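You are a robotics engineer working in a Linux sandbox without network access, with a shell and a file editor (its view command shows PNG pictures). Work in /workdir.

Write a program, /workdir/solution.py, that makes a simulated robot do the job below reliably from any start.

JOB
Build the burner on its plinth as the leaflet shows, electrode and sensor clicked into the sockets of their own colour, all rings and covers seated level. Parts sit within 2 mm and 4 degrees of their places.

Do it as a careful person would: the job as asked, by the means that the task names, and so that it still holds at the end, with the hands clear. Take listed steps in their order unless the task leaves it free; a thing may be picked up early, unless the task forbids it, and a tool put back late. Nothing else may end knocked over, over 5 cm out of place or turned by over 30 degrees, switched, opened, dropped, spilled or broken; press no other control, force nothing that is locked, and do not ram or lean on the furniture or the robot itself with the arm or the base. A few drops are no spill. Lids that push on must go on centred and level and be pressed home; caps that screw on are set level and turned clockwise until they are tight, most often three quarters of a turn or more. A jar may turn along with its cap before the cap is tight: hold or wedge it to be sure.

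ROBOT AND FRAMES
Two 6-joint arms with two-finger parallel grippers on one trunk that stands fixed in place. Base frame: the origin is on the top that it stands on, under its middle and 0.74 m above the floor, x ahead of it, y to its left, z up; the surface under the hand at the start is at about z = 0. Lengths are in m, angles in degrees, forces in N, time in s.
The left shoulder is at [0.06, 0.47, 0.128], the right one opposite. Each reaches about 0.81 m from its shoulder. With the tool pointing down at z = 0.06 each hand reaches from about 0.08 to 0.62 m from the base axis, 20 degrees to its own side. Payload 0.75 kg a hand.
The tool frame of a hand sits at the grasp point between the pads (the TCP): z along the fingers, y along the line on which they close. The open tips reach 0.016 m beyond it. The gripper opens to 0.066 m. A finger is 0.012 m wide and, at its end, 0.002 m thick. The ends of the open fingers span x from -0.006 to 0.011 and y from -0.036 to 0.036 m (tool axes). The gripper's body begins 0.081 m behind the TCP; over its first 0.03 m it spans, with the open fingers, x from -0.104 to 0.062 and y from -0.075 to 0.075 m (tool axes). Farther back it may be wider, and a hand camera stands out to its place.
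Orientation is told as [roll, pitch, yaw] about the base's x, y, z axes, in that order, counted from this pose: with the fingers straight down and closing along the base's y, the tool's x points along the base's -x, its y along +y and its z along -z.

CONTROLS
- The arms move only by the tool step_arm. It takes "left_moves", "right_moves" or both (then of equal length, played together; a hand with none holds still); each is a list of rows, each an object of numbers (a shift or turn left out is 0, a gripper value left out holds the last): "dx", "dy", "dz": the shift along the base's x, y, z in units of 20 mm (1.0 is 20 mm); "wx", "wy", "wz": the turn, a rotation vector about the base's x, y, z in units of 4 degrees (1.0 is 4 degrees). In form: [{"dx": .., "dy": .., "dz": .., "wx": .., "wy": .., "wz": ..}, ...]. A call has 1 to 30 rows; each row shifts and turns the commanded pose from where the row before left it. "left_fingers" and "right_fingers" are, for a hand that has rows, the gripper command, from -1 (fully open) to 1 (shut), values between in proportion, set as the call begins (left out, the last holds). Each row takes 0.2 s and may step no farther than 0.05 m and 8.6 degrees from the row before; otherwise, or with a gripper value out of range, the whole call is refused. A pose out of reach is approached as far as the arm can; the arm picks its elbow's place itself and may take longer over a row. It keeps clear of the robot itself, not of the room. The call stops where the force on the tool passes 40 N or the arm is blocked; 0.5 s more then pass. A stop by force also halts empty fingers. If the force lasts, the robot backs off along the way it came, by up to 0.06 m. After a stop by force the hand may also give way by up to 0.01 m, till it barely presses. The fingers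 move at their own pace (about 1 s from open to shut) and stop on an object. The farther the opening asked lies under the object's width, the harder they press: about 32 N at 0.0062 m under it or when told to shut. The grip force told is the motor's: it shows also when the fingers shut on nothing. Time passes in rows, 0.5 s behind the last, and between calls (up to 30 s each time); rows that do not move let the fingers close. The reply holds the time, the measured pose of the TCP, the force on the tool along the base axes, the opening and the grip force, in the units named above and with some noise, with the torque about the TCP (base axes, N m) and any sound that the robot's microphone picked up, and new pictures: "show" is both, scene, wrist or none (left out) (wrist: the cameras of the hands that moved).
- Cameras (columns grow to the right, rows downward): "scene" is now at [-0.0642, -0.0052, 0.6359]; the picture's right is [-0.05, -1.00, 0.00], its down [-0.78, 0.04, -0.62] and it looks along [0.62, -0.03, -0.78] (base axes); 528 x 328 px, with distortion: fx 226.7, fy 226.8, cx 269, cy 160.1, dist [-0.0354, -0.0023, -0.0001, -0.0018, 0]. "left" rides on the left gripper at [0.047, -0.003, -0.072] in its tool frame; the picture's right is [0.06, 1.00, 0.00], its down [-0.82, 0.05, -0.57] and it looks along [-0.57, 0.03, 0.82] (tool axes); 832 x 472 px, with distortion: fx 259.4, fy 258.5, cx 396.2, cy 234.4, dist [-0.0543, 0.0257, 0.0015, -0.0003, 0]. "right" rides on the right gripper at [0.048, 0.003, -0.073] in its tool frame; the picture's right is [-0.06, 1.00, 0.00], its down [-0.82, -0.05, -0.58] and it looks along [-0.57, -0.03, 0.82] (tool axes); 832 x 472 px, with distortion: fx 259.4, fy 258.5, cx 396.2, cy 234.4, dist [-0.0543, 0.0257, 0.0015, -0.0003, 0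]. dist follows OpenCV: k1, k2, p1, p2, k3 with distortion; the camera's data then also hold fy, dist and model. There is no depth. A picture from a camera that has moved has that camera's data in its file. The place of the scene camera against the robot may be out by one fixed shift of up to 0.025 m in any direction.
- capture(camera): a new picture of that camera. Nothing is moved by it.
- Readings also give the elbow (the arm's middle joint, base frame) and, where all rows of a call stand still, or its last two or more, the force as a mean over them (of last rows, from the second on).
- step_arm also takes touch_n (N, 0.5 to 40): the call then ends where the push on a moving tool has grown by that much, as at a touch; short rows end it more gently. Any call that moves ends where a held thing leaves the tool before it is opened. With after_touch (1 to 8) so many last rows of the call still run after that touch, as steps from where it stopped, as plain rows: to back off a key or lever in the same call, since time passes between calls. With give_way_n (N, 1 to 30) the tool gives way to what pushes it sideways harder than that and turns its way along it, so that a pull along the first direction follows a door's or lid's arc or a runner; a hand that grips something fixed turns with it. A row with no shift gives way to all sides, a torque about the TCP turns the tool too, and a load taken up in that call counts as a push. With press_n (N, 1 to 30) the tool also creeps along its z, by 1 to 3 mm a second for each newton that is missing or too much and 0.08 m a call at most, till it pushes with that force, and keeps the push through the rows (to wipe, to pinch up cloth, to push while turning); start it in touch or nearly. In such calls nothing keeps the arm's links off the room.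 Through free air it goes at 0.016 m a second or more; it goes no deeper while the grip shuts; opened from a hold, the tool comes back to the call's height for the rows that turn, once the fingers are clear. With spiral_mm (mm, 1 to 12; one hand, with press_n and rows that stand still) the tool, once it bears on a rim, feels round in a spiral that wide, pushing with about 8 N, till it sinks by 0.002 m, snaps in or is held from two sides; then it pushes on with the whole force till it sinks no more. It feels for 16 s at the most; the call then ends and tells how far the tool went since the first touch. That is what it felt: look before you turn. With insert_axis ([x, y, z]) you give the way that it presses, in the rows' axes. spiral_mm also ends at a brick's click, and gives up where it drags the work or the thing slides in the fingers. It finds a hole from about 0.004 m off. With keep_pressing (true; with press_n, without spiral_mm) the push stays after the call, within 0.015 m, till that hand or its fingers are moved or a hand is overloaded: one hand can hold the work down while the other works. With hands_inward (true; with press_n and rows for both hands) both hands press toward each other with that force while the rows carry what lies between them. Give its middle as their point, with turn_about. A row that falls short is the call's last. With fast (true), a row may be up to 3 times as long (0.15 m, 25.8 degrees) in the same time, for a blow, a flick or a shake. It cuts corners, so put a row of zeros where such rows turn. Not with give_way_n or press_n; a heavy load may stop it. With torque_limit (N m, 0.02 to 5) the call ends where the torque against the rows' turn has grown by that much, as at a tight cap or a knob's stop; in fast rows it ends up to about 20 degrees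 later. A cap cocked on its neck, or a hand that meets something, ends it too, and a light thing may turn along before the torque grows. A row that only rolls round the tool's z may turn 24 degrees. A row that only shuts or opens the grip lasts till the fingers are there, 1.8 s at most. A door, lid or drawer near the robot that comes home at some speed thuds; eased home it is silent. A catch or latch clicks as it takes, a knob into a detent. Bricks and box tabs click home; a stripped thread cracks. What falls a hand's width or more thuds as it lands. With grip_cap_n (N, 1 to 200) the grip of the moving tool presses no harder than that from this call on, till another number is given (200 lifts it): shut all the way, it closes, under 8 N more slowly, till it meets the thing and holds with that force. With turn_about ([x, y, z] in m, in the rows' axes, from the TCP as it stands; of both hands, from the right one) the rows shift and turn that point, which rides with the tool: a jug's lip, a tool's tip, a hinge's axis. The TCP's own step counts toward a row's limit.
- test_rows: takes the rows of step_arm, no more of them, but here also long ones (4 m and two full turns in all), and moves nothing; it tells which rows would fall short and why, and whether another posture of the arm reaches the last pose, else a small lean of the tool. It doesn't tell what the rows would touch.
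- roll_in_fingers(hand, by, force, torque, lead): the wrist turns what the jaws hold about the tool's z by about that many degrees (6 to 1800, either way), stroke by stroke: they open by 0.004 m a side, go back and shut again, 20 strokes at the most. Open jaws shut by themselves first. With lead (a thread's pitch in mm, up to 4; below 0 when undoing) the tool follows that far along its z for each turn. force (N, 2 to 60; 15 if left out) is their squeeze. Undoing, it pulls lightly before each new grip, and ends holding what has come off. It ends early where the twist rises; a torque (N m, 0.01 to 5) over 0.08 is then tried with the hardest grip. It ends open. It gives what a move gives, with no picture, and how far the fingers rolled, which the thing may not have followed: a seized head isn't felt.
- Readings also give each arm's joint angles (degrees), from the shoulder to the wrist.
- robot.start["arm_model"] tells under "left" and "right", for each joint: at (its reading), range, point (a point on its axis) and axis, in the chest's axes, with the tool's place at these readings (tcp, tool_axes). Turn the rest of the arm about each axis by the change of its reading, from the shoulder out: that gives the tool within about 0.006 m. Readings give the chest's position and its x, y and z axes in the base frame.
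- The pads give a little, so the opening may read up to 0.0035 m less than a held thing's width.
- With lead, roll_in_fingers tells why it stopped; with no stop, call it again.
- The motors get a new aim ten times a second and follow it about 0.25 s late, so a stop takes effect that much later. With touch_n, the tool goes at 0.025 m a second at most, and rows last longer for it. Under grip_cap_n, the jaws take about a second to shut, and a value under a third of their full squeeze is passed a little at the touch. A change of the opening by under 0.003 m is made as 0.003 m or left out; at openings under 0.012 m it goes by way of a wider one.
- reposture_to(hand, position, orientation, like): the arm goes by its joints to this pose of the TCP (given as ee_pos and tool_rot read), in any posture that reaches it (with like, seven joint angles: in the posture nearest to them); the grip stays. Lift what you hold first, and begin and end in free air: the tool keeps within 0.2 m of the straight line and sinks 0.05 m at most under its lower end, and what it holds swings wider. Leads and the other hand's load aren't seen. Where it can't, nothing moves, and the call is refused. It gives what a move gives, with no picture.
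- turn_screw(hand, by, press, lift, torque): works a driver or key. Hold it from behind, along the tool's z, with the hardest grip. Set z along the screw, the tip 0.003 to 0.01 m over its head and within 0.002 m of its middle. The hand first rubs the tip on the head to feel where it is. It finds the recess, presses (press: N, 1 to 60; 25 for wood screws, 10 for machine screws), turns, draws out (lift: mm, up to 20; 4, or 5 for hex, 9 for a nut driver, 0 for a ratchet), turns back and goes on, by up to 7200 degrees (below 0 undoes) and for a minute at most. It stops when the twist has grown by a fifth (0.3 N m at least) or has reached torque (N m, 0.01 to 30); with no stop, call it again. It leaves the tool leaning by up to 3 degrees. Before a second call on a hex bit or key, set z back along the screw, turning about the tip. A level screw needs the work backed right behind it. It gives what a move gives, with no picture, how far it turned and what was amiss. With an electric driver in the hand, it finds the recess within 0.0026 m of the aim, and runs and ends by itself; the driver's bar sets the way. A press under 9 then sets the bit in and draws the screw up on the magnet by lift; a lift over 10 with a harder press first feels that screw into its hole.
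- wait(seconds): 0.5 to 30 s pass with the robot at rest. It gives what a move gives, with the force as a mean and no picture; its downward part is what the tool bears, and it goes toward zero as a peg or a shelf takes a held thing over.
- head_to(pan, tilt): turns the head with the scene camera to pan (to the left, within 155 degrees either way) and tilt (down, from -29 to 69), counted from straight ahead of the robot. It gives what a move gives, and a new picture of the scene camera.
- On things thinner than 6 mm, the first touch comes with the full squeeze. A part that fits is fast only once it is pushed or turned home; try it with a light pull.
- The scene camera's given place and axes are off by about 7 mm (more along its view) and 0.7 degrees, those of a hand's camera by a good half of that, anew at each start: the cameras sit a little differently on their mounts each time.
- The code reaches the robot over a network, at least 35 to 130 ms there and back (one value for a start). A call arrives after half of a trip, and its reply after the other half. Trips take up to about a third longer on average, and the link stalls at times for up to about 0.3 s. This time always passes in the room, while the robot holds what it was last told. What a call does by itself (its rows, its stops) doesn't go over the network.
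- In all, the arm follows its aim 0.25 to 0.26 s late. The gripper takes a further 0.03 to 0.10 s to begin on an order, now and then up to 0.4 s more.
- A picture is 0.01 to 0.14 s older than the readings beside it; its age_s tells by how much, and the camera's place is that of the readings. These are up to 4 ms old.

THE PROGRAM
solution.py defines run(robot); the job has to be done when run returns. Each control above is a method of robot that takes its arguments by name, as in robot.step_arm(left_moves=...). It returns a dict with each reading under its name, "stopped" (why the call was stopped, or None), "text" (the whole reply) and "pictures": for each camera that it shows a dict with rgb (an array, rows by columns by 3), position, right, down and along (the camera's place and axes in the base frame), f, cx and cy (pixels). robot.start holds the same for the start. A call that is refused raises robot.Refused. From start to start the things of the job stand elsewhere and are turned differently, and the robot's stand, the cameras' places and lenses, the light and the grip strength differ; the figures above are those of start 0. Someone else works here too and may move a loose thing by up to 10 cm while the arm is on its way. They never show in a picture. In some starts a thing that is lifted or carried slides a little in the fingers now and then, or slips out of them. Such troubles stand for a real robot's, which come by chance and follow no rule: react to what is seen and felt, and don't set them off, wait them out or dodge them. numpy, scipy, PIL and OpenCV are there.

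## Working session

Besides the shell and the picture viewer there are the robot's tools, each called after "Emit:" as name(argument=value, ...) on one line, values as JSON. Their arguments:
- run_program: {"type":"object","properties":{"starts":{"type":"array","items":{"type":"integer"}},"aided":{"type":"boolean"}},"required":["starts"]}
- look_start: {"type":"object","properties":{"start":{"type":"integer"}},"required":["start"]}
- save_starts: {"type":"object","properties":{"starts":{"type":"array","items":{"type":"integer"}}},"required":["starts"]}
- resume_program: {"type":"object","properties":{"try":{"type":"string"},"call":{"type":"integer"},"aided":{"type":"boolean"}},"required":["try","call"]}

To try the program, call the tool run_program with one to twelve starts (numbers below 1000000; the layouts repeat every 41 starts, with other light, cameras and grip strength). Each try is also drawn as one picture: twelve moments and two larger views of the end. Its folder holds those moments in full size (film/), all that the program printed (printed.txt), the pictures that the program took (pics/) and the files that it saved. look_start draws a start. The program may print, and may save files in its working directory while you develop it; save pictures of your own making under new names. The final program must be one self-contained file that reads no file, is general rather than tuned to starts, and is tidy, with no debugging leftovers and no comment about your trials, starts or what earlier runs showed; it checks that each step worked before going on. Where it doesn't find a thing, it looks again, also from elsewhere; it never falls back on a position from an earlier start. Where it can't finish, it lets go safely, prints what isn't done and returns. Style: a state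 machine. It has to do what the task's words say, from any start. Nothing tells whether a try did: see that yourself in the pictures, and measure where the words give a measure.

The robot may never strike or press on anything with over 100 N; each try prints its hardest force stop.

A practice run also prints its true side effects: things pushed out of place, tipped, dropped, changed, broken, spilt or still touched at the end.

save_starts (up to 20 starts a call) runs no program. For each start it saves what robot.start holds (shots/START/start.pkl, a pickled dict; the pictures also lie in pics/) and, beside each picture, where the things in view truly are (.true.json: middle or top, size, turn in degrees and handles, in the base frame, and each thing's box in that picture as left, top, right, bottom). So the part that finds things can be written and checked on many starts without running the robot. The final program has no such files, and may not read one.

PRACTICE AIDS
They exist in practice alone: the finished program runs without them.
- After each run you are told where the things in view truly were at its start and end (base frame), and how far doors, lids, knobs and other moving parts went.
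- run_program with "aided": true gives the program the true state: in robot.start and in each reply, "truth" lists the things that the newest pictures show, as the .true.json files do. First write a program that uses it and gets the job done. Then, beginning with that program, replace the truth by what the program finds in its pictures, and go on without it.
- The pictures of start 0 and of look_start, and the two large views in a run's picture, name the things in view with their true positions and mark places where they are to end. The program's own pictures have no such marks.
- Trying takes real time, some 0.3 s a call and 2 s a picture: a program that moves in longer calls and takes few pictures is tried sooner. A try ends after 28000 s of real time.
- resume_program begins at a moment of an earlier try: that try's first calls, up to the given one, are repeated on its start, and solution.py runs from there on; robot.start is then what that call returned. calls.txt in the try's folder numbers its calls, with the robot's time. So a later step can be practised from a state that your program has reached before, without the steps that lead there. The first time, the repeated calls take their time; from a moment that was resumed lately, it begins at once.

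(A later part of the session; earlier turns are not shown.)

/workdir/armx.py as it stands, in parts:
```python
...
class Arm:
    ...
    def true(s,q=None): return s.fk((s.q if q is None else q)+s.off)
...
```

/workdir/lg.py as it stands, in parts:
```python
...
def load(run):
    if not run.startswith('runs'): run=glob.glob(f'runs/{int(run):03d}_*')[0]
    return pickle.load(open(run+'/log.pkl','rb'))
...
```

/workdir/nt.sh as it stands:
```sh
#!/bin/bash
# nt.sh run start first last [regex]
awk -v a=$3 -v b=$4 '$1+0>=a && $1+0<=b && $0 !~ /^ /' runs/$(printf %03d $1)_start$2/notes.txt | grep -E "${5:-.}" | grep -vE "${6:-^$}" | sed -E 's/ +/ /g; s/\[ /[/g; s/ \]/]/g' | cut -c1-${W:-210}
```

```bash
cd /workdir; for s in 0 30 5; do echo "--- $s"; W=130 ./nt.sh 21 $s 0 2000 'aligned|sink|inserted|miss|aimed|SETB|heard|== grasp' | head -75; done
```

```text
--- 0
75 145.5 == grasp spark electrode
104 179.9 aligned [0.3 -0.3 14.5][-0.71 -0.98 -0.06]
109 185.5 sink [0.62, 0.47, 0.29, 0.17, 0.01] [1.4 3.5 9.9]
111 187.0 inserted [0.2 -0.2 1.6][-0.14 0. -0.05]
131 208.7 heard ['heard: snap']
146 226.9 == grasp flame sensor
168 255.1 aligned [1.5 -1.2 16.6][-0.67 -1.37 -0.06]
170 258.2 sink [0.89, 0.07] [-2.8 -2.3 9.6]
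172 259.8 inserted [0.3 -1.4 7.8][-0.76 -0.81 0.08]
172 259.8 miss [-0.315 -0.188 10.1] aim [0.5 0.25 0.]
176 264.2 aimed [1.5 -0.7 16.5][-1.09 -1.76 -0.32]
180 269.8 sink [0.79, 0.55, 0.19, 0.0] [-3.8 -5.8 7.6]
182 271.3 inserted [-0.7 0.3 3.][-1.6 -0.94 0.11]
182 271.3 miss [-0.672 0.313 3.002] aim [0.75 0. 0.]
183 273.1 aimed [-0.1 0.2 7.3][-1.8 -1.36 0.13]
185 276.9 sink [0.44, 0.09] [-5.5 -11.9 5.2]
187 278.5 inserted [-0.6 0.4 3.1][-1.58 -0.84 0.14]
187 278.5 miss [-0.636 0.414 3.104] aim [0.75 0. 0.]
188 280.2 aimed [-0.2 0.2 6.5][-1.75 -1.2 -0.15]
190 284.0 sink [0.45, 0.0] [-1.2 -3. 8.6]
192 285.5 inserted [-0.5 0.4 3.][-1.6 -0.72 -0.19]
192 285.5 miss [-0.451 0.39 3.048] aim [0.75 -0.25 0.]
196 289.6 aimed [0.2 0.4 8.4][-1.66 -1.18 -0.12]
198 293.4 sink [0.46, 0.03] [-7.6 -14.9 7.4]
200 295.0 inserted [0.3 0. 3.][-1.46 -0.88 -0.09]
200 295.0 miss [0.293 0.014 2.954] aim [0.5 -1. 0.]
208 302.2 aimed [0.3 -0.2 6.4][-0.89 -1.36 1.91]
210 306.0 sink [0.36, 0.01] [-4.3 -1.8 9.5]
212 307.5 inserted [-0.2 -0.1 3.][-0.94 -1.21 1.94]
212 307.5 miss [-0.243 -0.078 3.028] aim [0.75 -0.75 0.]
215 310.9 aimed [-0.2 0.1 5.1][-1.04 -1.31 2.06]
217 314.6 sink [0.22, 0.01] [-5.3 -1.8 8.7]
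219 316.2 inserted [-0.5 -0.1 3.1][-0.96 -0.88 2.22]
222 320.1 SETBACK it does not go home
242 337.8 aligned [1.6 -0.2 15.8][0.89 1.95 -6.43]
244 341.0 sink [0.61, 0.07] [-2.3 -5.6 7.3]
246 342.6 inserted [0.3 2. 8.2][2.02 2.77 -6.41]
246 342.6 miss [0.024 2.938 10.098] aim [0. 0. 0.]
254 349.9 aimed [1. -0.2 17.][0.95 2.16 -7.9]
256 353.4 sink [0.54, 0.08] [1.3 4.6 11.3]
258 355.0 inserted [-1.3 1.2 10.4][0.37 2.69 -7.91]
258 355.0 miss [-1.236 1.053 10.096] aim [0. 0. 0.]
260 357.6 aimed [0.8 -0.1 14.4][0.27 2.19 -7.88]
261 360.6 sink [0.15] [-2.5 -2.9 7.9]
263 362.2 inserted [0.2 -0.4 10.6][0.17 2.25 -7.82]
263 362.2 miss [0.309 -0.641 10.102] aim [0. 0.25 0.]
271 369.6 aimed [0.1 -0.4 13.8][1.28 1.88 -4.44]
273 373.3 sink [0.33, -0.01] [1.8 4.2 14.1]
275 374.9 inserted [-0.5 0. 10.1][1.59 2.58 -5.06]
275 374.9 miss [-0.549 0.025 10.1] aim [0.5 0.5 0.]
283 382.4 aimed [0.8 0.4 14.9][1.01 2.44 -3.11]
285 386.1 sink [0.42, -0.0] [-2.7 -1. 9.7]
287 387.7 inserted [-1.6 0.6 9.9][1.61 2.96 -3.09]
287 387.7 miss [-1.61 0.713 10.097] aim [0.5 0.5 0.]
295 395.1 aimed [0.9 0. 16.2][1.44 1.86 -5.53]
297 399.1 sink [0.7, 0.0] [-0.2 -2.6 13.4]
299 400.6 inserted [-0.9 -0.2 10.2][1.41 2.7 -5.44]
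299 400.6 miss [-0.892 -0.21 10.098] aim [0.5 0.5 0.]
305 406.3 aimed [1. 0.6 14.1][0.96 2.34 -5.21]
309 412.0 sink [0.42, 0.66, 0.27, 0.01] [0.9 3.2 10.3]
311 413.5 inserted [-1.5 2.6 1.4][1.62 4. -5.29]
335 440.9 heard ['heard: snap']
353 462.7 == grasp mixing tube
408 508.6 aligned [0.5 -0.3 17.4][-0.26 -1. 0.11]
410 511.7 sink [0.6, 0.06] [-4.9 -4.9 4.1]
412 513.3 inserted [-1.2 1.5 10.9][0.29 -0.05 0.08]
412 513.3 miss [-2.193 0.91 12.298] aim [0. 0. 0.]
417 518.3 aimed [0.6 -0.4 18.][-0.26 -0.7 0.05]
419 522.0 sink [0.54, 0.12] [-2.4 -5.2 3.6]
421 523.6 inserted [-0.7 1. 10.3][0.02 0.4 0.16]
421 523.6 miss [-2.298 0.043 12.3] aim [0. 0. 0.]
429 531.1 aimed [1. -0. 18.6][-0.21 -0.62 0.04]
431 534.6 sink [0.47, 0.05] [-5. -5.4 6.5]
433 536.2 inserted [2.6 -0.1 12.7][-0.66 -0.15 -0.16]
433 536.2 miss [2.881 0.041 12.3] aim [0. 0. 0.]
--- 30
75 146.9 == grasp spark electrode
103 182.1 aligned [-0.8 0.2 15.2][0.21 0.61 -0.15]
106 185.8 sink [0.58, 0.18, 0.04] [-3.9 -6.8 5.7]
108 187.5 inserted [-0.5 -0.1 7.8][-0.36 -0.04 -0.2]
108 187.5 miss [1.015 -0.593 10.099] aim [-0.25 0. 0.]
113 192.5 aimed [-1. 0.8 14.6][0.11 0.58 -0.28]
116 197.1 sink [0.56, 0.17, 0.08] [1.6 2.4 4.6]
118 198.7 inserted [3.9 -1.5 1.4][-2.54 -7.56 -0.31]
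118 198.7 miss [3.929 -1.483 1.417] aim [-0.25 0. 0.]
122 202.9 aimed [-0.7 0.4 8.6][-2.43 -5.7 3.45]
124 206.5 sink [0.55, 0.02] [-0.8 0. 10.7]
126 208.1 inserted [-0. -0.2 6.7][-3.43 -9.47 3.5]
126 208.1 miss [-0.013 -0.158 6.668] aim [0. 0.75 0.]
134 215.6 aimed [-0.7 0.6 12.6][-2.82 -6.44 20.54]
137 220.2 sink [0.33, 0.31, 0.01] [-5.6 -5.5 7.2]
139 221.8 inserted [-0.1 -0.3 6.][-3.56 -7.05 20.87]
139 221.8 miss [-0.095 -0.304 6.041] aim [0.25 0.75 0.]
147 229.2 aimed [-0.1 -0.2 7.5][-3.27 -7.04 20.88]
148 232.0 sink [0.08] [-9.2 -7.4 6.5]
150 233.6 inserted [-0.1 0.1 6.6][-3.35 -7.27 20.92]
150 233.6 miss [-0.059 0.069 6.644] aim [0.25 1. 0.]
158 241.1 aimed [0.3 0.6 9.][-4.09 -6.03 22.17]
160 244.7 sink [0.25, 0.01] [-6.4 -2.1 8.1]
162 246.3 inserted [0.4 0.2 6.1][-4.68 -4.82 22.06]
162 246.3 miss [0.408 0.157 6.06] aim [-0.5 1. 0.]
166 250.6 aimed [-0.3 0.5 7.9][-2.78 -5.92 22.23]
167 253.4 sink [-0.05] [-0.9 0.2 10.7]
169 255.0 inserted [-0.5 0.4 7.3][-2.85 -7.07 21.76]
172 258.8 SETBACK it does not go home
181 268.4 aligned [-0.5 0.3 15.1][0.76 1.07 -0.35]
185 273.2 sink [0.56, 0.39, 0.19, 0.08] [2.4 4.6 7.2]
187 274.8 inserted [-0.3 0.1 3.2][0.65 1.21 -0.33]
187 274.8 miss [-0.251 0.094 3.235] aim [0.5 -0.25 0.]
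190 278.3 aimed [0.8 -0.5 9.7][0.73 1.4 -0.27]
191 280.8 sink [-0.02] [-1.5 -3. 5.3]
193 282.5 inserted [0.8 -0.6 10.][0.72 1.68 -0.07]
193 282.5 miss [0.941 -0.607 10.098] aim [0.5 0.5 0.]
195 285.1 aimed [0.2 0.7 15.4][0.98 2.07 -0.19]
199 290.9 sink [0.52, 0.54, 0.32, 0.01] [1.2 1. 10.2]
201 292.5 inserted [0.3 -0.2 2.7][0.42 1.05 -0.11]
223 318.1 heard ['heard: snap']
238 338.2 == grasp flame sensor
261 367.9 aligned [-0.8 0.9 16.8][0.42 0.19 0.]
265 373.4 sink [0.66, 0.8, 0.36, 0.01] [-5.3 -8.4 7.]
267 375.0 inserted [-0.3 0.7 0.3][0.13 0.01 0.21]
291 403.9 heard ['heard: snap']
307 421.4 == grasp mixing tube
329 450.5 aligned [-1.3 0.8 18.9][0.3 1.06 -0.12]
335 457.6 sink [0.49, 0.59, 0.48, 0.41, 0.33, -0.0] [-4.7 -8.9 4.9]
337 459.2 inserted [-0.4 0.4 -0.4][0.31 -0.08 -0.15]
--- 5
75 148.7 == grasp spark electrode
97 176.9 aligned [-1. 0.7 21.3][1.36 2.52 -0.35]
100 181.1 sink [0.73, 0.44, 0.02] [1.1 -0.2 7.2]
102 182.8 inserted [-0.7 0.3 6.7][0.95 1.74 -0.43]
102 182.8 miss [-0.732 0.307 6.742] aim [0.25 -0.25 0.]
103 184.6 aimed [-0.6 -0.1 14.8][1.08 2.09 -0.43]
106 189.2 sink [0.35, 0.26, 0.03] [-4. -9.5 4.1]
108 190.9 inserted [0.5 -0.5 8.6][0.85 1.61 -0.31]
108 190.9 miss [1.28 -0.964 10.099] aim [0.25 0. 0.]
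116 198.5 aimed [-0.9 1.7 22.7][1.94 2.91 0.11]
119 203.3 sink [0.72, 0.46, 0.1] [-8.1 -16.9 3.8]
121 205.0 inserted [1.5 1.6 10.2][1.72 1.85 0.06]
121 205.0 miss [1.461 1.649 10.098] aim [0.25 0. 0.]
124 208.4 aimed [-1.2 0.9 19.][1.72 2.96 -0.08]
127 213.7 sink [0.61, 0.43, 0.04] [3.2 5.9 5.9]
129 215.3 inserted [-0.2 0.1 6.8][1.31 2.11 -0.16]
129 215.3 miss [-0.193 0.074 6.81] aim [0.75 0.25 0.]
137 222.9 aimed [-0.5 1.3 19.][1.87 2.66 -0.2]
140 227.7 sink [0.63, 0.18, 0.04] [-5.6 -9.8 5.1]
142 229.3 inserted [1.9 -1.1 10.1][1.1 1.65 0.12]
142 229.3 miss [1.895 -1.139 10.1] aim [0.75 0.25 0.]
150 237.0 aimed [-3.3 3.2 21.8][2.06 3.59 -0.06]
153 241.9 sink [0.59, 0.36, 0.01] [-4.8 -8.6 6.2]
155 243.5 inserted [-0.6 1.1 8.8][1.18 2.41 -0.28]
155 243.5 miss [0.036 0.755 10.1] aim [0. -0.75 0.]
159 247.9 aimed [-1.4 -0. 18.][1.18 3.17 -0.25]
161 252.2 sink [0.85, 0.11] [-2.3 -4.8 5.2]
163 253.8 inserted [-0. -0.8 9.1][0.95 2.75 -0.3]
166 257.9 SETBACK it does not go home
176 267.9 aligned [-1.1 0. 14.][0.14 0.22 0.05]
178 270.9 sink [0.37, 0.01] [-0.1 -0.7 6.7]
180 272.6 inserted [1. -0.8 9.6][-0.22 -0.83 0.01]
180 272.6 miss [1.224 -0.956 10.1] aim [0. 0. 0.]
188 280.5 aimed [-2.1 1.2 15.5][0.44 0.3 -1.65]
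190 284.1 sink [0.42, 0.02] [-5.4 -10.3 6.7]
192 285.7 inserted [-3. 1.6 11.7][0.58 0.56 -1.92]
192 285.7 miss [-3.699 2.094 10.105] aim [0. 0. 0.]
198 291.6 aimed [-0.5 0.3 14.4][0.37 -0.12 0.21]
200 295.2 sink [0.55, 0.07] [-3.2 -6.7 7.8]
202 296.9 inserted [-1.2 0.4 8.][-0.26 -1. 0.23]
202 296.9 miss [-0.215 -0.134 10.1] aim [0.5 0.5 0.]
209 303.7 aimed [0.2 0.3 13.5][0.08 -0.94 0.17]
211 307.1 sink [0.27, 0.0] [0.8 -0.7 11.5]
213 308.9 inserted [-1.5 0.4 11.7][0.61 0.35 0.29]
213 308.9 miss [-2.266 0.826 10.104] aim [0.5 0.5 0.]
221 316.6 aimed [0.5 -0.3 12.9][-0.09 -0.04 -0.05]
225 322.3 sink [0.43, 0.17, 0.49, 0.14] [-6.4 -12.2 3.1]
227 323.9 inserted [0.5 -0. 1.7][-0.39 -0.7 0.08]
243 343.6 heard ['heard: snap']
258 362.8 == grasp flame sensor
286 397.8 aligned [-0.6 0.2 14.8][0.7 1.64 -0.08]
291 403.5 sink [0.57, 0.18, 0.41, 0.25, 0.04] [-6.5 -8.7 3.7]
293 405.1 inserted [2. -1. 0.7][-1.32 -1.89 -0.18]
312 427.5 heard ['heard: snap']
328 444.4 == grasp mixing tube
349 475.3 aligned [-0.4 0.2 18.3][0.7 0.98 0.47]
354 480.9 sink [0.18, 0.33, 0.15, 0.17, 0.12] [-1.7 -3.8 1.6]
356 482.5 inserted [-0.3 0.6 9.6][0.72 0.53 0.37]
356 482.5 miss [1.193 -0.853 12.301] aim [0. 0. 0.]
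361 487.6 aimed [-0.9 0.3 17.9][0.94 1.49 0.39]
363 491.1 sink [0.31, 0.01] [1.8 2.1 5.5]
365 492.7 inserted [1.9 -0.4 12.][-0.4 -0.49 0.16]
365 492.7 miss [2.113 -0.542 12.302] aim [0. 0. 0.]
371 498.7 aimed [-0.7 0.2 18.6][-0.19 0.36 0.05]
374 503.0 sink [0.39, 0.2, 0.09] [-2.6 -7. 3.6]
376 504.6 inserted [-0.7 0. 11.7][-0.84 -0.49 0.17]
376 504.6 miss [-0.41 -0.282 12.3] aim [0.25 0.5 0.]
384 512.2 aimed [-1.6 2.1 19.4][-0.02 0.09 0.38]
387 516.5 sink [0.34, 0.24, 0.09] [-1.4 -2.8 5.2]
389 518.2 inserted [-1.1 1.5 12.7][-0.53 -0.59 0.39]
389 518.2 miss [-1.335 1.672 12.298] aim [0.25 0.5 0.]
394 523.3 aimed [-0.1 1. 16.][-0.7 -0.68 0.22]
395 525.9 sink [0.14] [-0.2 1.2 4.8]
397 527.5 inserted [-1.8 1.3 15.2][-0.4 -0.39 0.52]
397 527.5 miss [-3.466 2.818 12.299] aim [0.25 0.5 0.]
```

```bash
cd /workdir && for s in 0 9 17 20 26 30 39 5; do echo "--- $s"; W=150 ./nt.sh 21 $s 0 2000 '== bring|hover.*drag|steer|aligned|sink|sunk|inserted' | awk '/== bring/{n=0;name=$5" "$6} /hover/{h=$4" "$7} /steer/{st=$0} /aligned/{if(n==0){a=$4" "$5" "$6}} /sink/{sk=$0} /inserted/{n++; if(n==1){sub(/.*sink/,"",sk); sub(/\] \[.*/,"]",sk); m=split(st,p,"\\) \\["); print name,"| hover",h,"| steer",substr(p[m],1,12),"|",sk,"|",$4,$5,$6,$7,$8}}'; done; W=200 ./nt.sh 21 0 240 312 steer
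```

```text
--- 0
spark electrode | hover -3.0 0.84 | steer 103 179.1 st |  [0.62, 0.47, 0.29, 0.17, 0.01] | [0.2 -0.2 1.6][-0.14 0. -0.05]
flame sensor | hover 0.4 1.44 | steer -0.3 -0.2 -0 |  [0.89, 0.07] | [0.3 -1.4 7.8][-0.76 -0.81 0.08]
mixing tube | hover 0.3 1.28 | steer 0.2 0.2 -0.] |  [0.6, 0.06] | [-1.2 1.5 10.9][0.29 -0.05 0.08]
--- 9
spark electrode | hover 0.2 1.3 | steer -0. -0.2 -0. |  [0.64, 0.3, 0.41, 0.33, 0.02] | [-0.4 0. 0.7][0.14 0.46 -0.01]
flame sensor | hover 0.1 1.28 | steer 0.6 0.2 -0.] |  [0.52, 0.03] | [0.8 -1.2 9.3][-0. 0.48 -0.03]
mixing tube | hover -2.1 1.41 | steer 0.2 -0.3 -0. |  [0.59, 0.04] | [-0.1 0.1 9.2][0.18 -0.24 0.08]
--- 17
spark electrode | hover -2.3 1.06 | steer -0. 0.4 -0.] |  [0.53, 0.09] | [0.2 -0.1 8.1][-0.2 -0.02 -0.09]
flame sensor | hover -1.0 1.16 | steer 0. 0.1 -0.][ |  [0.64, 0.24, 0.41, 0.36, 0.15] | [0. -0.4 1.2][-2.27 1.6 -0.28]
mixing tube | hover 0.9 1.41 | steer 0.4 -0.3 -0. |  [0.67, 0.35, 0.5, 0.42, 0.05] | [0.1 -0.2 -0.3][-0.63 -0.25 0.03]
--- 20
spark electrode | hover -0.9 1.34 | steer -0.1 0.6 0.] |  [0.41, 0.07] | [-1.7 -1.5 10.][0.2 -0.08 -0.02]
flame sensor | hover -2.0 1.62 | steer -0. 0.5 0.][ |  [0.79, 0.0] | [-0.7 -0.4 7.7][0.19 -0.9 0.02]
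mixing tube | hover -1.5 0.32 | steer -0. 0.2 -0.] |  [0.44, 0.09] | [1.6 0.3 12.8][-0.33 -0.54 -0.13]
mixing tube | hover -1.9 1.95 | steer 0.2 0.5 -0.] |  [0.69, 0.31, 0.31, 0.03] | [9.8 16. -18.][27.87 -7.01 -3.29]
--- 26
spark electrode | hover -0.8 1.16 | steer 122 211.2 st |  [0.86, 0.47, 0.42, 0.12] | [-0.6 0.1 0.4][-0.01 0.12 0.18]
flame sensor | hover -2.8 0.94 | steer 0.3 0.1 -0.] |  [0.47, 0.44, 0.41, 0.02] | [0.1 -0.2 2.2][0.41 1.5 -0.02]
mixing tube | hover -2.2 0.96 | steer 0.3 -0.4 -0. |  [0.18, 0.03] | [-0.8 -0.7 13.1][-0.22 -0.37 0.13]
--- 30
spark electrode | hover -1.0 1.15 | steer -0.1 -0.2 -0 |  [0.58, 0.18, 0.04] | [-0.5 -0.1 7.8][-0.36 -0.04 -0.2]
flame sensor | hover -0.3 1.19 | steer -0.3 0.2 -0. |  [0.66, 0.8, 0.36, 0.01] | [-0.3 0.7 0.3][0.13 0.01 0.21]
mixing tube | hover 0.9 1.31 | steer 0.2 -0.2 -0. |  [0.49, 0.59, 0.48, 0.41, 0.33, -0.0] | [-0.4 0.4 -0.4][0.31 -0.08 -0.15]
--- 39
spark electrode | hover -0.7 1.24 | steer -0.2 0.2 -0. |  [0.79, 0.01] | [4.4 -2.1 5.6][-7.14 -14.58 -0.12]
flame sensor | hover -2.8 1.1 | steer -0.3 0. -0.] |  [0.54, 0.22, 0.09] | [-1.5 0.6 5.5][0.35 0.39 0.08]
mixing tube | hover -2.0 1.03 | steer 331 476.2 st |  [0.43, 0.14] | [-0.7 -0.7 10.7][-0.03 -0.65 1.41]
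--- 5
spark electrode | hover 0.6 1.86 | steer -0.3 0.1 -0. |  [0.73, 0.44, 0.02] | [-0.7 0.3 6.7][0.95 1.74 -0.43]
flame sensor | hover -1.5 1.4 | steer -0. -0.4 -0. |  [0.57, 0.18, 0.41, 0.25, 0.04] | [2. -1. 0.7][-1.32 -1.89 -0.18]
mixing tube | hover -0.9 0.87 | steer 0.4 0.3 -0.] |  [0.18, 0.33, 0.15, 0.17, 0.12] | [-0.3 0.6 9.6][0.72 0.53 0.37]
241 336.9 steer (2.7, 3.6) 0345 (0.9, 2.9) 35 (0.7, 2.6) 3 (0.7, 2.6) 3 (0.5, 2.7) 3 (0.2, 2.7) [-0.2 -0. -0.][2.71 -1.71 6.3]
254 349.9 steer (3.0, 2.9) 34 (0.8, 2.6) 4 (0.8, 2.6) 4 (1.5, 3.0) 4 (0.9, 2.9) 4 (0.3, 2.8) 5 (1.1, 2.6) 4 [-0.5 -1. -0.][2.65 -1.12 7.83]
260 357.6 steer (1.7, 2.6) 04 (0.3, 2.5) [0.3 -0.1 -0.][2.7 -0.47 7.88]
271 369.6 steer (1.6, 2.2) 035 (1.5, 2.1) 05 (0.6, 2.1) 3 (1.0, 2.1) 3 (0.8, 2.1) 5 (1.2, 2.1) 34 (0.4, 2.3) 5 [-0.2 0.3 -0.][2.46 -1.48 2.66]
283 382.4 steer (1.8, 2.6) 04 (1.0, 2.4) 3 (1.2, 2.4) 3 (0.7, 2.3) 3 (0.7, 2.3) 5 (1.0, 2.3) 0 (0.9, 2.3) 4 [-0.1 -0.9 -0.][2.63 -1.17 3.22]
295 395.1 steer (1.5, 2.7) 34 (0.3, 2.5) 5 (1.3, 2.2) 4 (0.9, 2.3) 4 (0.8, 2.5) 34 (0.8, 2.6) 4 (0.9, 2.3) 4 [-0.5 -0.8 -0.][2.19 -1.62 5.46]
305 406.3 steer (1.7, 2.6) 04 (1.2, 2.6) 4 (0.7, 2.5) 4 (0.7, 2.5) 34 (1.2, 2.2) 34 (0.4, 2.5) [0.4 0.1 -0.][2.8 -1.17 5.2]
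```

```bash
cd /workdir && cat t24.py; python3 t24.py 21:0:168:0 21:0:172:0 21:0:182:0 21:0:258:0 21:30:108:0 21:30:118:0
```

```text
# side by side: raw and overlay for given calls
import sys,pickle,numpy as np,cv2
from lg import tile,crop,ld
ims=[]
for spec in sys.argv[1:]:
    r,st,call,k=map(int,spec.split(':'));L=ld(r,st);D=[d for d in pickle.load(open(f'runs/{r:03d}_start{st}/drawn.pkl','rb')) if d[0]==call]
    _,side,pts,c,rad=D[k];w=2*rad*1.05;sc=420/w
    im=np.ascontiguousarray((255*(crop(np.float32(L[call][2]['pictures'][side]['rgb']),*c,w,w,sc,False).clip(0,255)/200).clip(0,1)**.55).astype(np.uint8));ims.append(im[::-1,::-1].copy())
    for p in pts: cv2.circle(im,tuple(int(x) for x in (p-c+w/2)*sc*16),12,(0,255,255),-1,cv2.LINE_AA,4)
    ims.append(im[::-1,::-1])
tile(ims,4)
```

View /workdir/v/a.png

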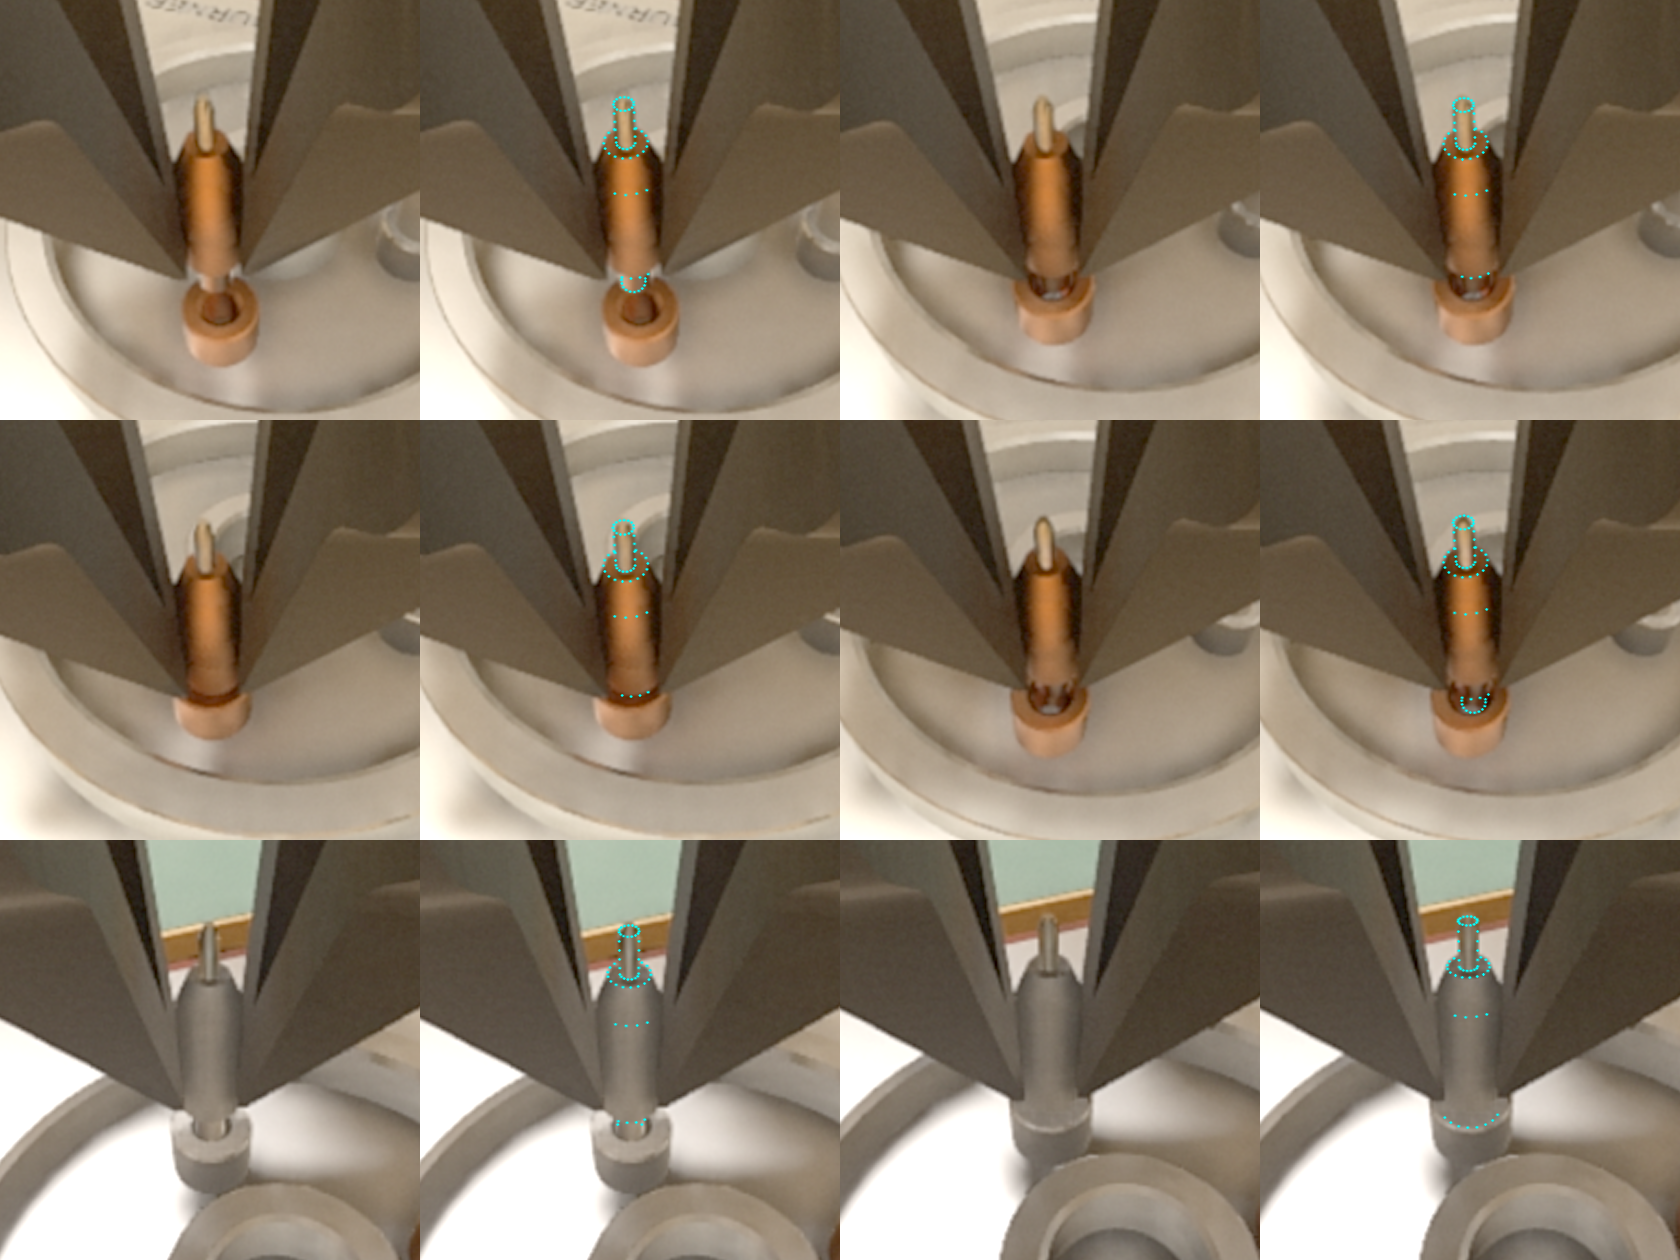

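```bash
cd /workdir && W=170 ./nt.sh 21 20 0 2000 'tube|inspect|last look|reach|plans|hold|grip|SETB|seats' | awk '/== inspect mixing/{p=1} p' | head -60
```

```text
222 342.6 == inspect mixing tube
228 355.8 inspect 0.2 [0.78 0.25] [7.471 -7.515 -2.986] [0.551 -0.159 0.01] 88.4
228 355.8 SETBACK it is not where it was seen
228 355.8 == survey mixing tube
255 389.6 search mixing tube 0.31 (array([0.523, 0.125, 0.016]), 4)
255 389.6 == choose mixing tube
255 389.6 plans [(3.2, 'left', 18, 41), (3.2, 'left', 24, 41), (4.1, 'left', 24, 41), (4.1, 'left', 12, 41)]
255 389.6 == inspect mixing tube
262 430.3 inspect 0.32 [1.01 0.22] [10.968 9.889 -0.096] [0.535 0.118 0.015] 87.5
262 430.3 == grasp mixing tube
262 430.3 plans [(26.9, 'left', 55, 41), (27.0, 'left', 55, 41), (27.2, 'left', 60, 41), (27.8, 'left', 60, 41)]
267 445.1 last look 0.13 0.14 [1.48 0.31] [-0.3 2.6 -3.6][0.26 0.05 -0.73]
267 445.1 SETBACK it was moved
267 445.1 == survey mixing tube
294 479.9 search mixing tube 0.33 (array([0.334, -0.025, 0.045]), 92)
294 479.9 == choose mixing tube
294 479.9 plans [(28.4, 'right', 55, 41), (28.4, 'right', 50, 41), (29.3, 'right', 55, 41), (29.8, 'right', 55, 41)]
294 479.9 == inspect mixing tube
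300 517.5 inspect 0.21 [1.05 0.17] [0.819 -7.741 1.67] [0.334 -0.033 0.029] 3.5
300 517.5 SETBACK it is not where it was seen
300 517.5 == survey mixing tube
327 552.7 search mixing tube 0.36 (array([0.22 , 0.08 , 0.015]), 89)
327 552.7 == choose mixing tube
327 552.7 plans [(17.3, 'left', 60, 41), (17.5, 'left', 60, 41), (18.4, 'right', 60, 41), (19.7, 'left', 55, 41)]
327 552.7 == inspect mixing tube
329 585.2 allows left hand would fall short: row 13, 14, 15 (row 13: the arm would meet the robot's body; short by 0.011 m and 2.0 degrees; no clear posture reaches the l
335 592.8 inspect 0.36 [1.14 0.28] [0.757 1.393 -2.206] [0.221 0.099 0.012] 87.7
335 592.8 == grasp mixing tube
335 592.8 plans [(16.8, 'left', 60, 41), (17.7, 'left', 60, 41), (18.2, 'left', 55, 41), (19.3, 'right', 60, 36)]
340 602.1 last look 0.35 0.34 [1.23 0.29] [-0.4 1. -4.5][4.16 0.04 0.43]
342 604.5 reach [0.9 0.9 -0.5][-0.27 0.16 -0.11]
343 605.7 grip 0 0.0255
343 605.7 == lift mixing tube
346 610.2 hold 0.14 69 [-0.6 -0.3 -1.][-0.2 -0.13 0.34] slid 0.27 [2.7 0.4 -4.2][0.12 7.49 -0.24]
346 610.2 == bring mixing tube
346 610.2 seats [19.8 21.4 22.6]
349 616.8 hold 0.36 69 [-0.1 0.2 0.][0.1 -0.94 -0.23] slid 0.36 [-0.1 0.2 0.][0.1 -0.94 -0.23]
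349 616.8 == align mixing tube
354 622.2 hold 0.37 52 [0.1 0.1 -0.1][0.12 -0.58 -0.28] slid 0.4 [-2.1 0.4 1.7][0.04 -6.94 -0.09]
357 624.9 hold 0.36 59 [0. 0.1 -0.1][0.13 -0.84 -0.3] slid 0.36 [0. 0.1 -0.1][0.13 -0.84 -0.3]
357 624.9 == insert mixing tube
361 629.6 hold 0.41 62 [-0.2 0.2 0.1][0.07 -1. -0.16] slid 0.41 [-0.2 0.2 0.1][0.07 -1. -0.16]
361 629.6 == aim_anew mixing tube
364 633.1 == insert mixing tube
367 637.0 hold 0.35 53 [-0.4 0.2 -0.9][-0. -1.43 -0.] slid 0.38 [-0.6 0.2 -0.8][0.01 -2.37 -0.02]
367 637.0 == aim_anew mixing tube
369 639.7 == insert mixing tube
372 643.8 hold 0.32 54 [-0.6 0.1 -0.7][0.09 -0.98 -0.19] slid 0.34 [-1.7 0.2 0.1][0.2 -4.42 -0.37]
372 643.8 == aim_anew mixing tube
379 650.6 == insert mixing tube
383 655.5 hold 0.16 50 [0.4 0.2 0.2][0.09 0.55 -0.18] slid 0.24 [0. 0.2 -1.9][0.14 1.3 -0.29]
383 655.5 == aim_anew mixing tube
389 661.5 == insert mixing tube
393 666.8 hold 0.25 54 [0.5 0.2 0.3][-0. -0.9 0.01] slid 0.28 [-0.2 0.3 1.3][0.14 -2.74 -0.29]
393 666.8 == aim_anew mixing tube
400 673.8 == insert mixing tube
403 677.6 hold 0.22 55 [-0. -0.1 -0.1][0.03 -0.28 -0.06] slid 0.21 [-5.3 0.3 3.3][0.13 -8.96 -0.23]
403 677.6 == aim_anew mixing tube
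411 685.2 == insert mixing tube
415 690.3 hold 0.34 52 [-0.9 -0.1 -0.8][0.05 -0.87 -0.11] slid 0.34 [-1. -0.1 -0.7][0.06 -1.65 -0.13]
```

```bash
cd /workdir && python3 - <<'E'
import json,glob
for s in range(41):
    T={}
    for f in glob.glob(f'shots/{s}/pics/*.true.json'):
        d=json.load(open(f))
        for t in (d if isinstance(d,list) else d.get('things',[])):
            T[t['name']]=t
    if s==0: print(T['mixing tube'])
    g=lambda n:(T[n].get('middle') or T[n].get('top')) if n in T else None
    print(s,g('burner plinth')[:2],'tube',g('mixing tube'),'hd',g('spoked burner head'),'br',g('brass flame ring'),'bl',g('black cover ring'),'cr',g('small brass crown'),'cv',g('small black cover'))
E
```

```text
{'name': 'mixing tube', 'centre': [0.157, 0.085, 0.017], 'size': [0.027, 0.027, 0.034], 'yaw': 160.0, 'tilt': 0, 'foot_top_z': [0.0, 0.034]}Traceback (most recent call last):
  File "<stdin>", line 10, in <module>
TypeError: 'NoneType' object is not subscriptable
```

```bash
cd /workdir && python3 - <<'E'
import json,glob
for s in range(41):
    T={}
    for f in glob.glob(f'shots/{s}/pics/*.true.json'):
        d=json.load(open(f))
        for t in (d if isinstance(d,list) else d.get('things',[])):
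            T[t['name']]=t
    g=lambda n:(' '.join(str(round(x*1000)) for x in T[n]['centre'])+('/%d'%T[n]['tilt'] if T[n].get('tilt') else '')) if n in T else None
    print(s,g('burner plinth'),'|tb',g('mixing tube'),'|hd',g('spoked burner head'),'|br',g('brass flame ring'),'|bl',g('black cover ring'),'|cr',g('small brass crown'),'|cv',g('small black cover'))
E
```

```text
0 336 -32 23 |tb 157 85 17 |hd 471 287 23 |br 305 312 19 |bl 411 -289 19 |cr 374 -480 10 |cv 250 -240 20
1 304 -17 23 |tb 150 156 17 |hd 394 203 23 |br 317 382 19 |bl 413 -248 19 |cr 214 -425 22 |cv 294 -202 20
2 372 -25 23 |tb 193 125 29 |hd 363 208 23 |br 300 408 18/11 |bl 388 -229 19 |cr 383 -470 10 |cv 233 -223 20
3 300 -20 23 |tb 155 -19 17 |hd 462 286 23 |br 289 401 19 |bl 385 -295 19 |cr 207 -434 22 |cv 244 -223 20
4 259 -72 23 |tb 158 109 17 |hd 371 142 23 |br 300 275 19 |bl 405 -290 19 |cr 321 -471 22 |cv 263 -314 20
5 300 -20 23 |tb 173 70 17 |hd 470 296 23 |br 294 387 19 |bl 416 -292 19 |cr 300 -361 22 |cv 191 -226 20
6 303 -61 23 |tb 212 82 29 |hd 410 150 23 |br 324 361 18/10 |bl 344 -333 19 |cr 397 -506 16/18 |cv 169 -291 10/13
7 300 -20 23 |tb 150 170 17 |hd 322 233 23 |br 267 408 19 |bl 403 -266 19 |cr 432 -484 10 |cv 159 -216 8
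8 346 -26 23 |tb 151 -56 17 |hd 410 200 23 |br 364 390 19 |bl 401 -265 19 |cr 294 -440 22 |cv 253 -263 20
9 305 -24 23 |tb 234 166 29 |hd 395 207 23 |br 316 388 19 |bl 383 -265 19 |cr 248 -442 22 |cv 149 -272 8
10 340 -22 23 |tb 249 148 29 |hd 410 200 23 |br 300 325 19 |bl 405 -240 19 |cr 272 -348 22 |cv 207 -230 20
11 218 -11 23 |tb 150 166 17 |hd 304 202 23 |br 315 379 19 |bl 405 -240 19 |cr 313 -369 22 |cv 150 -258 8
12 305 -13 23 |tb 171 27 17 |hd 458 290 23 |br 295 349 19 |bl 409 -263 19 |cr 292 -334 22 |cv 242 -223 20
13 222 -79 23 |tb 215 91 29 |hd 383 153 23 |br 267 348 19 |bl 405 -290 19 |cr 293 -365 22 |cv 195 -297 20
14 300 -120 23 |tb 147 -180 17 |hd 351 97 23 |br 285 320 18/10 |bl 382 -337 19 |cr 208 -490 22 |cv 198 -337 20
15 317 -15 23 |tb 154 97 17 |hd 452 299 23 |br 302 367 19 |bl 405 -240 19 |cr 254 -441 22 |cv 284 -275 20
16 300 -20 23 |tb 190 149 29 |hd 339 233 23 |br 265 405 19/12 |bl 345 -476 14/9 |cr 399 -297 22 |cv 275 -191 20
17 239 -27 23 |tb 155 135 17 |hd 316 195 23 |br 296 363 19 |bl 391 -244 19 |cr 180 -368 19/30 |cv 167 -252 10/11
18 300 -20 23 |tb 216 149 29 |hd 413 224 23 |br 288 407 18/11 |bl 383 -229 19 |cr 470 -458 16/20 |cv 175 -220 14/30
19 300 -20 23 |tb 171 83 17 |hd 410 200 23 |br 267 379 19 |bl 392 -221 19 |cr 180 -359 19/30 |cv 237 -269 20
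20 373 -21 23 |tb 225 82 13/90 |hd 410 200 23 |br 294 423 16/9 |bl 390 -275 19 |cr 234 -390 22 |cv 159 -236 8
21 305 -8 23 |tb 159 136 17 |hd 375 216 23 |br 324 394 19 |bl 405 -240 19 |cr 304 -352 22 |cv 295 -193 20
22 265 -21 23 |tb 161 157 17 |hd 392 226 23 |br 348 391 19 |bl 375 -235 19 |cr 233 -316 22 |cv 158 -265 8
23 300 -119 23 |tb 156 -64 17 |hd 369 123 23 |br 332 298 19 |bl 405 -340 19 |cr 317 -480 22 |cv 281 -266 20
24 300 -70 23 |tb 201 91 29 |hd 405 151 23 |br 291 363 17/10 |bl 393 -270 19 |cr 310 -436 22 |cv 190 -289 20
25 320 -21 23 |tb 169 33 17 |hd 354 199 23 |br 343 389 19 |bl 405 -240 19 |cr 239 -315 22 |cv 149 -267 8
26 305 -5 23 |tb 157 100 17 |hd 449 309 23 |br 271 371 19 |bl 312 -237 19 |cr 287 -387 22 |cv 173 -216 10/13
27 353 -25 23 |tb 171 -25 17 |hd 401 181 23 |br 291 363 19 |bl 406 -260 19 |cr 269 -326 22 |cv 149 -271 8
28 300 -70 23 |tb 164 -43 17 |hd 379 132 23 |br 300 319 19 |bl 371 -290 19 |cr 215 -399 22 |cv 172 -292 10/13
29 219 -23 23 |tb 212 155 29 |hd 433 319 23 |br 261 398 19 |bl 405 -284 19 |cr 200 -401 22 |cv 160 -242 8
30 300 -20 23 |tb 148 -30 17 |hd 220 185 23 |br 279 402 19/11 |bl 356 -267 19 |cr 254 -441 22 |cv 158 -271 10/10
31 302 -12 23 |tb 160 112 17 |hd 410 200 23 |br 367 368 19 |bl 393 -266 19 |cr 317 -394 22 |cv 214 -234 20
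32 305 -15 23 |tb 216 162 29 |hd 455 310 23 |br 270 334 19 |bl 341 -244 19 |cr 325 -475 10 |cv 156 -272 8
33 327 -21 23 |tb 153 128 17 |hd 410 200 23 |br 352 409 18/11 |bl 380 -246 19 |cr 226 -426 22 |cv 238 -271 20
34 300 -20 23 |tb 152 89 17 |hd 410 200 23 |br 351 407 18/11 |bl 380 -277 19 |cr 464 -467 10 |cv 152 -268 8
35 300 -20 23 |tb 161 40 17 |hd 410 200 23 |br 300 325 19 |bl 420 -240 19 |cr 313 -357 22 |cv 284 -188 20
36 300 -20 23 |tb 172 128 17 |hd 340 190 23 |br 310 423 16/9 |bl 391 -225 19 |cr 213 -402 22 |cv 221 -241 20
37 352 -21 23 |tb 228 134 29 |hd 410 200 23 |br 329 412 18/10 |bl 374 -240 19 |cr 321 -420 22 |cv 214 -264 20
38 300 -20 23 |tb 161 135 17 |hd 434 230 23 |br 334 402 19 |bl 377 -254 19 |cr 339 -481 10 |cv 243 -228 20
39 306 -21 23 |tb 157 50 17 |hd 400 225 23 |br 297 401 19 |bl 428 -279 19 |cr 249 -330 22 |cv 171 -223 10/13
40 301 -7 23 |tb 242 141 29 |hd 378 214 23 |br 307 373 19 |bl 386 -230 19 |cr 189 -316 22 |cv 218 -229 20
```

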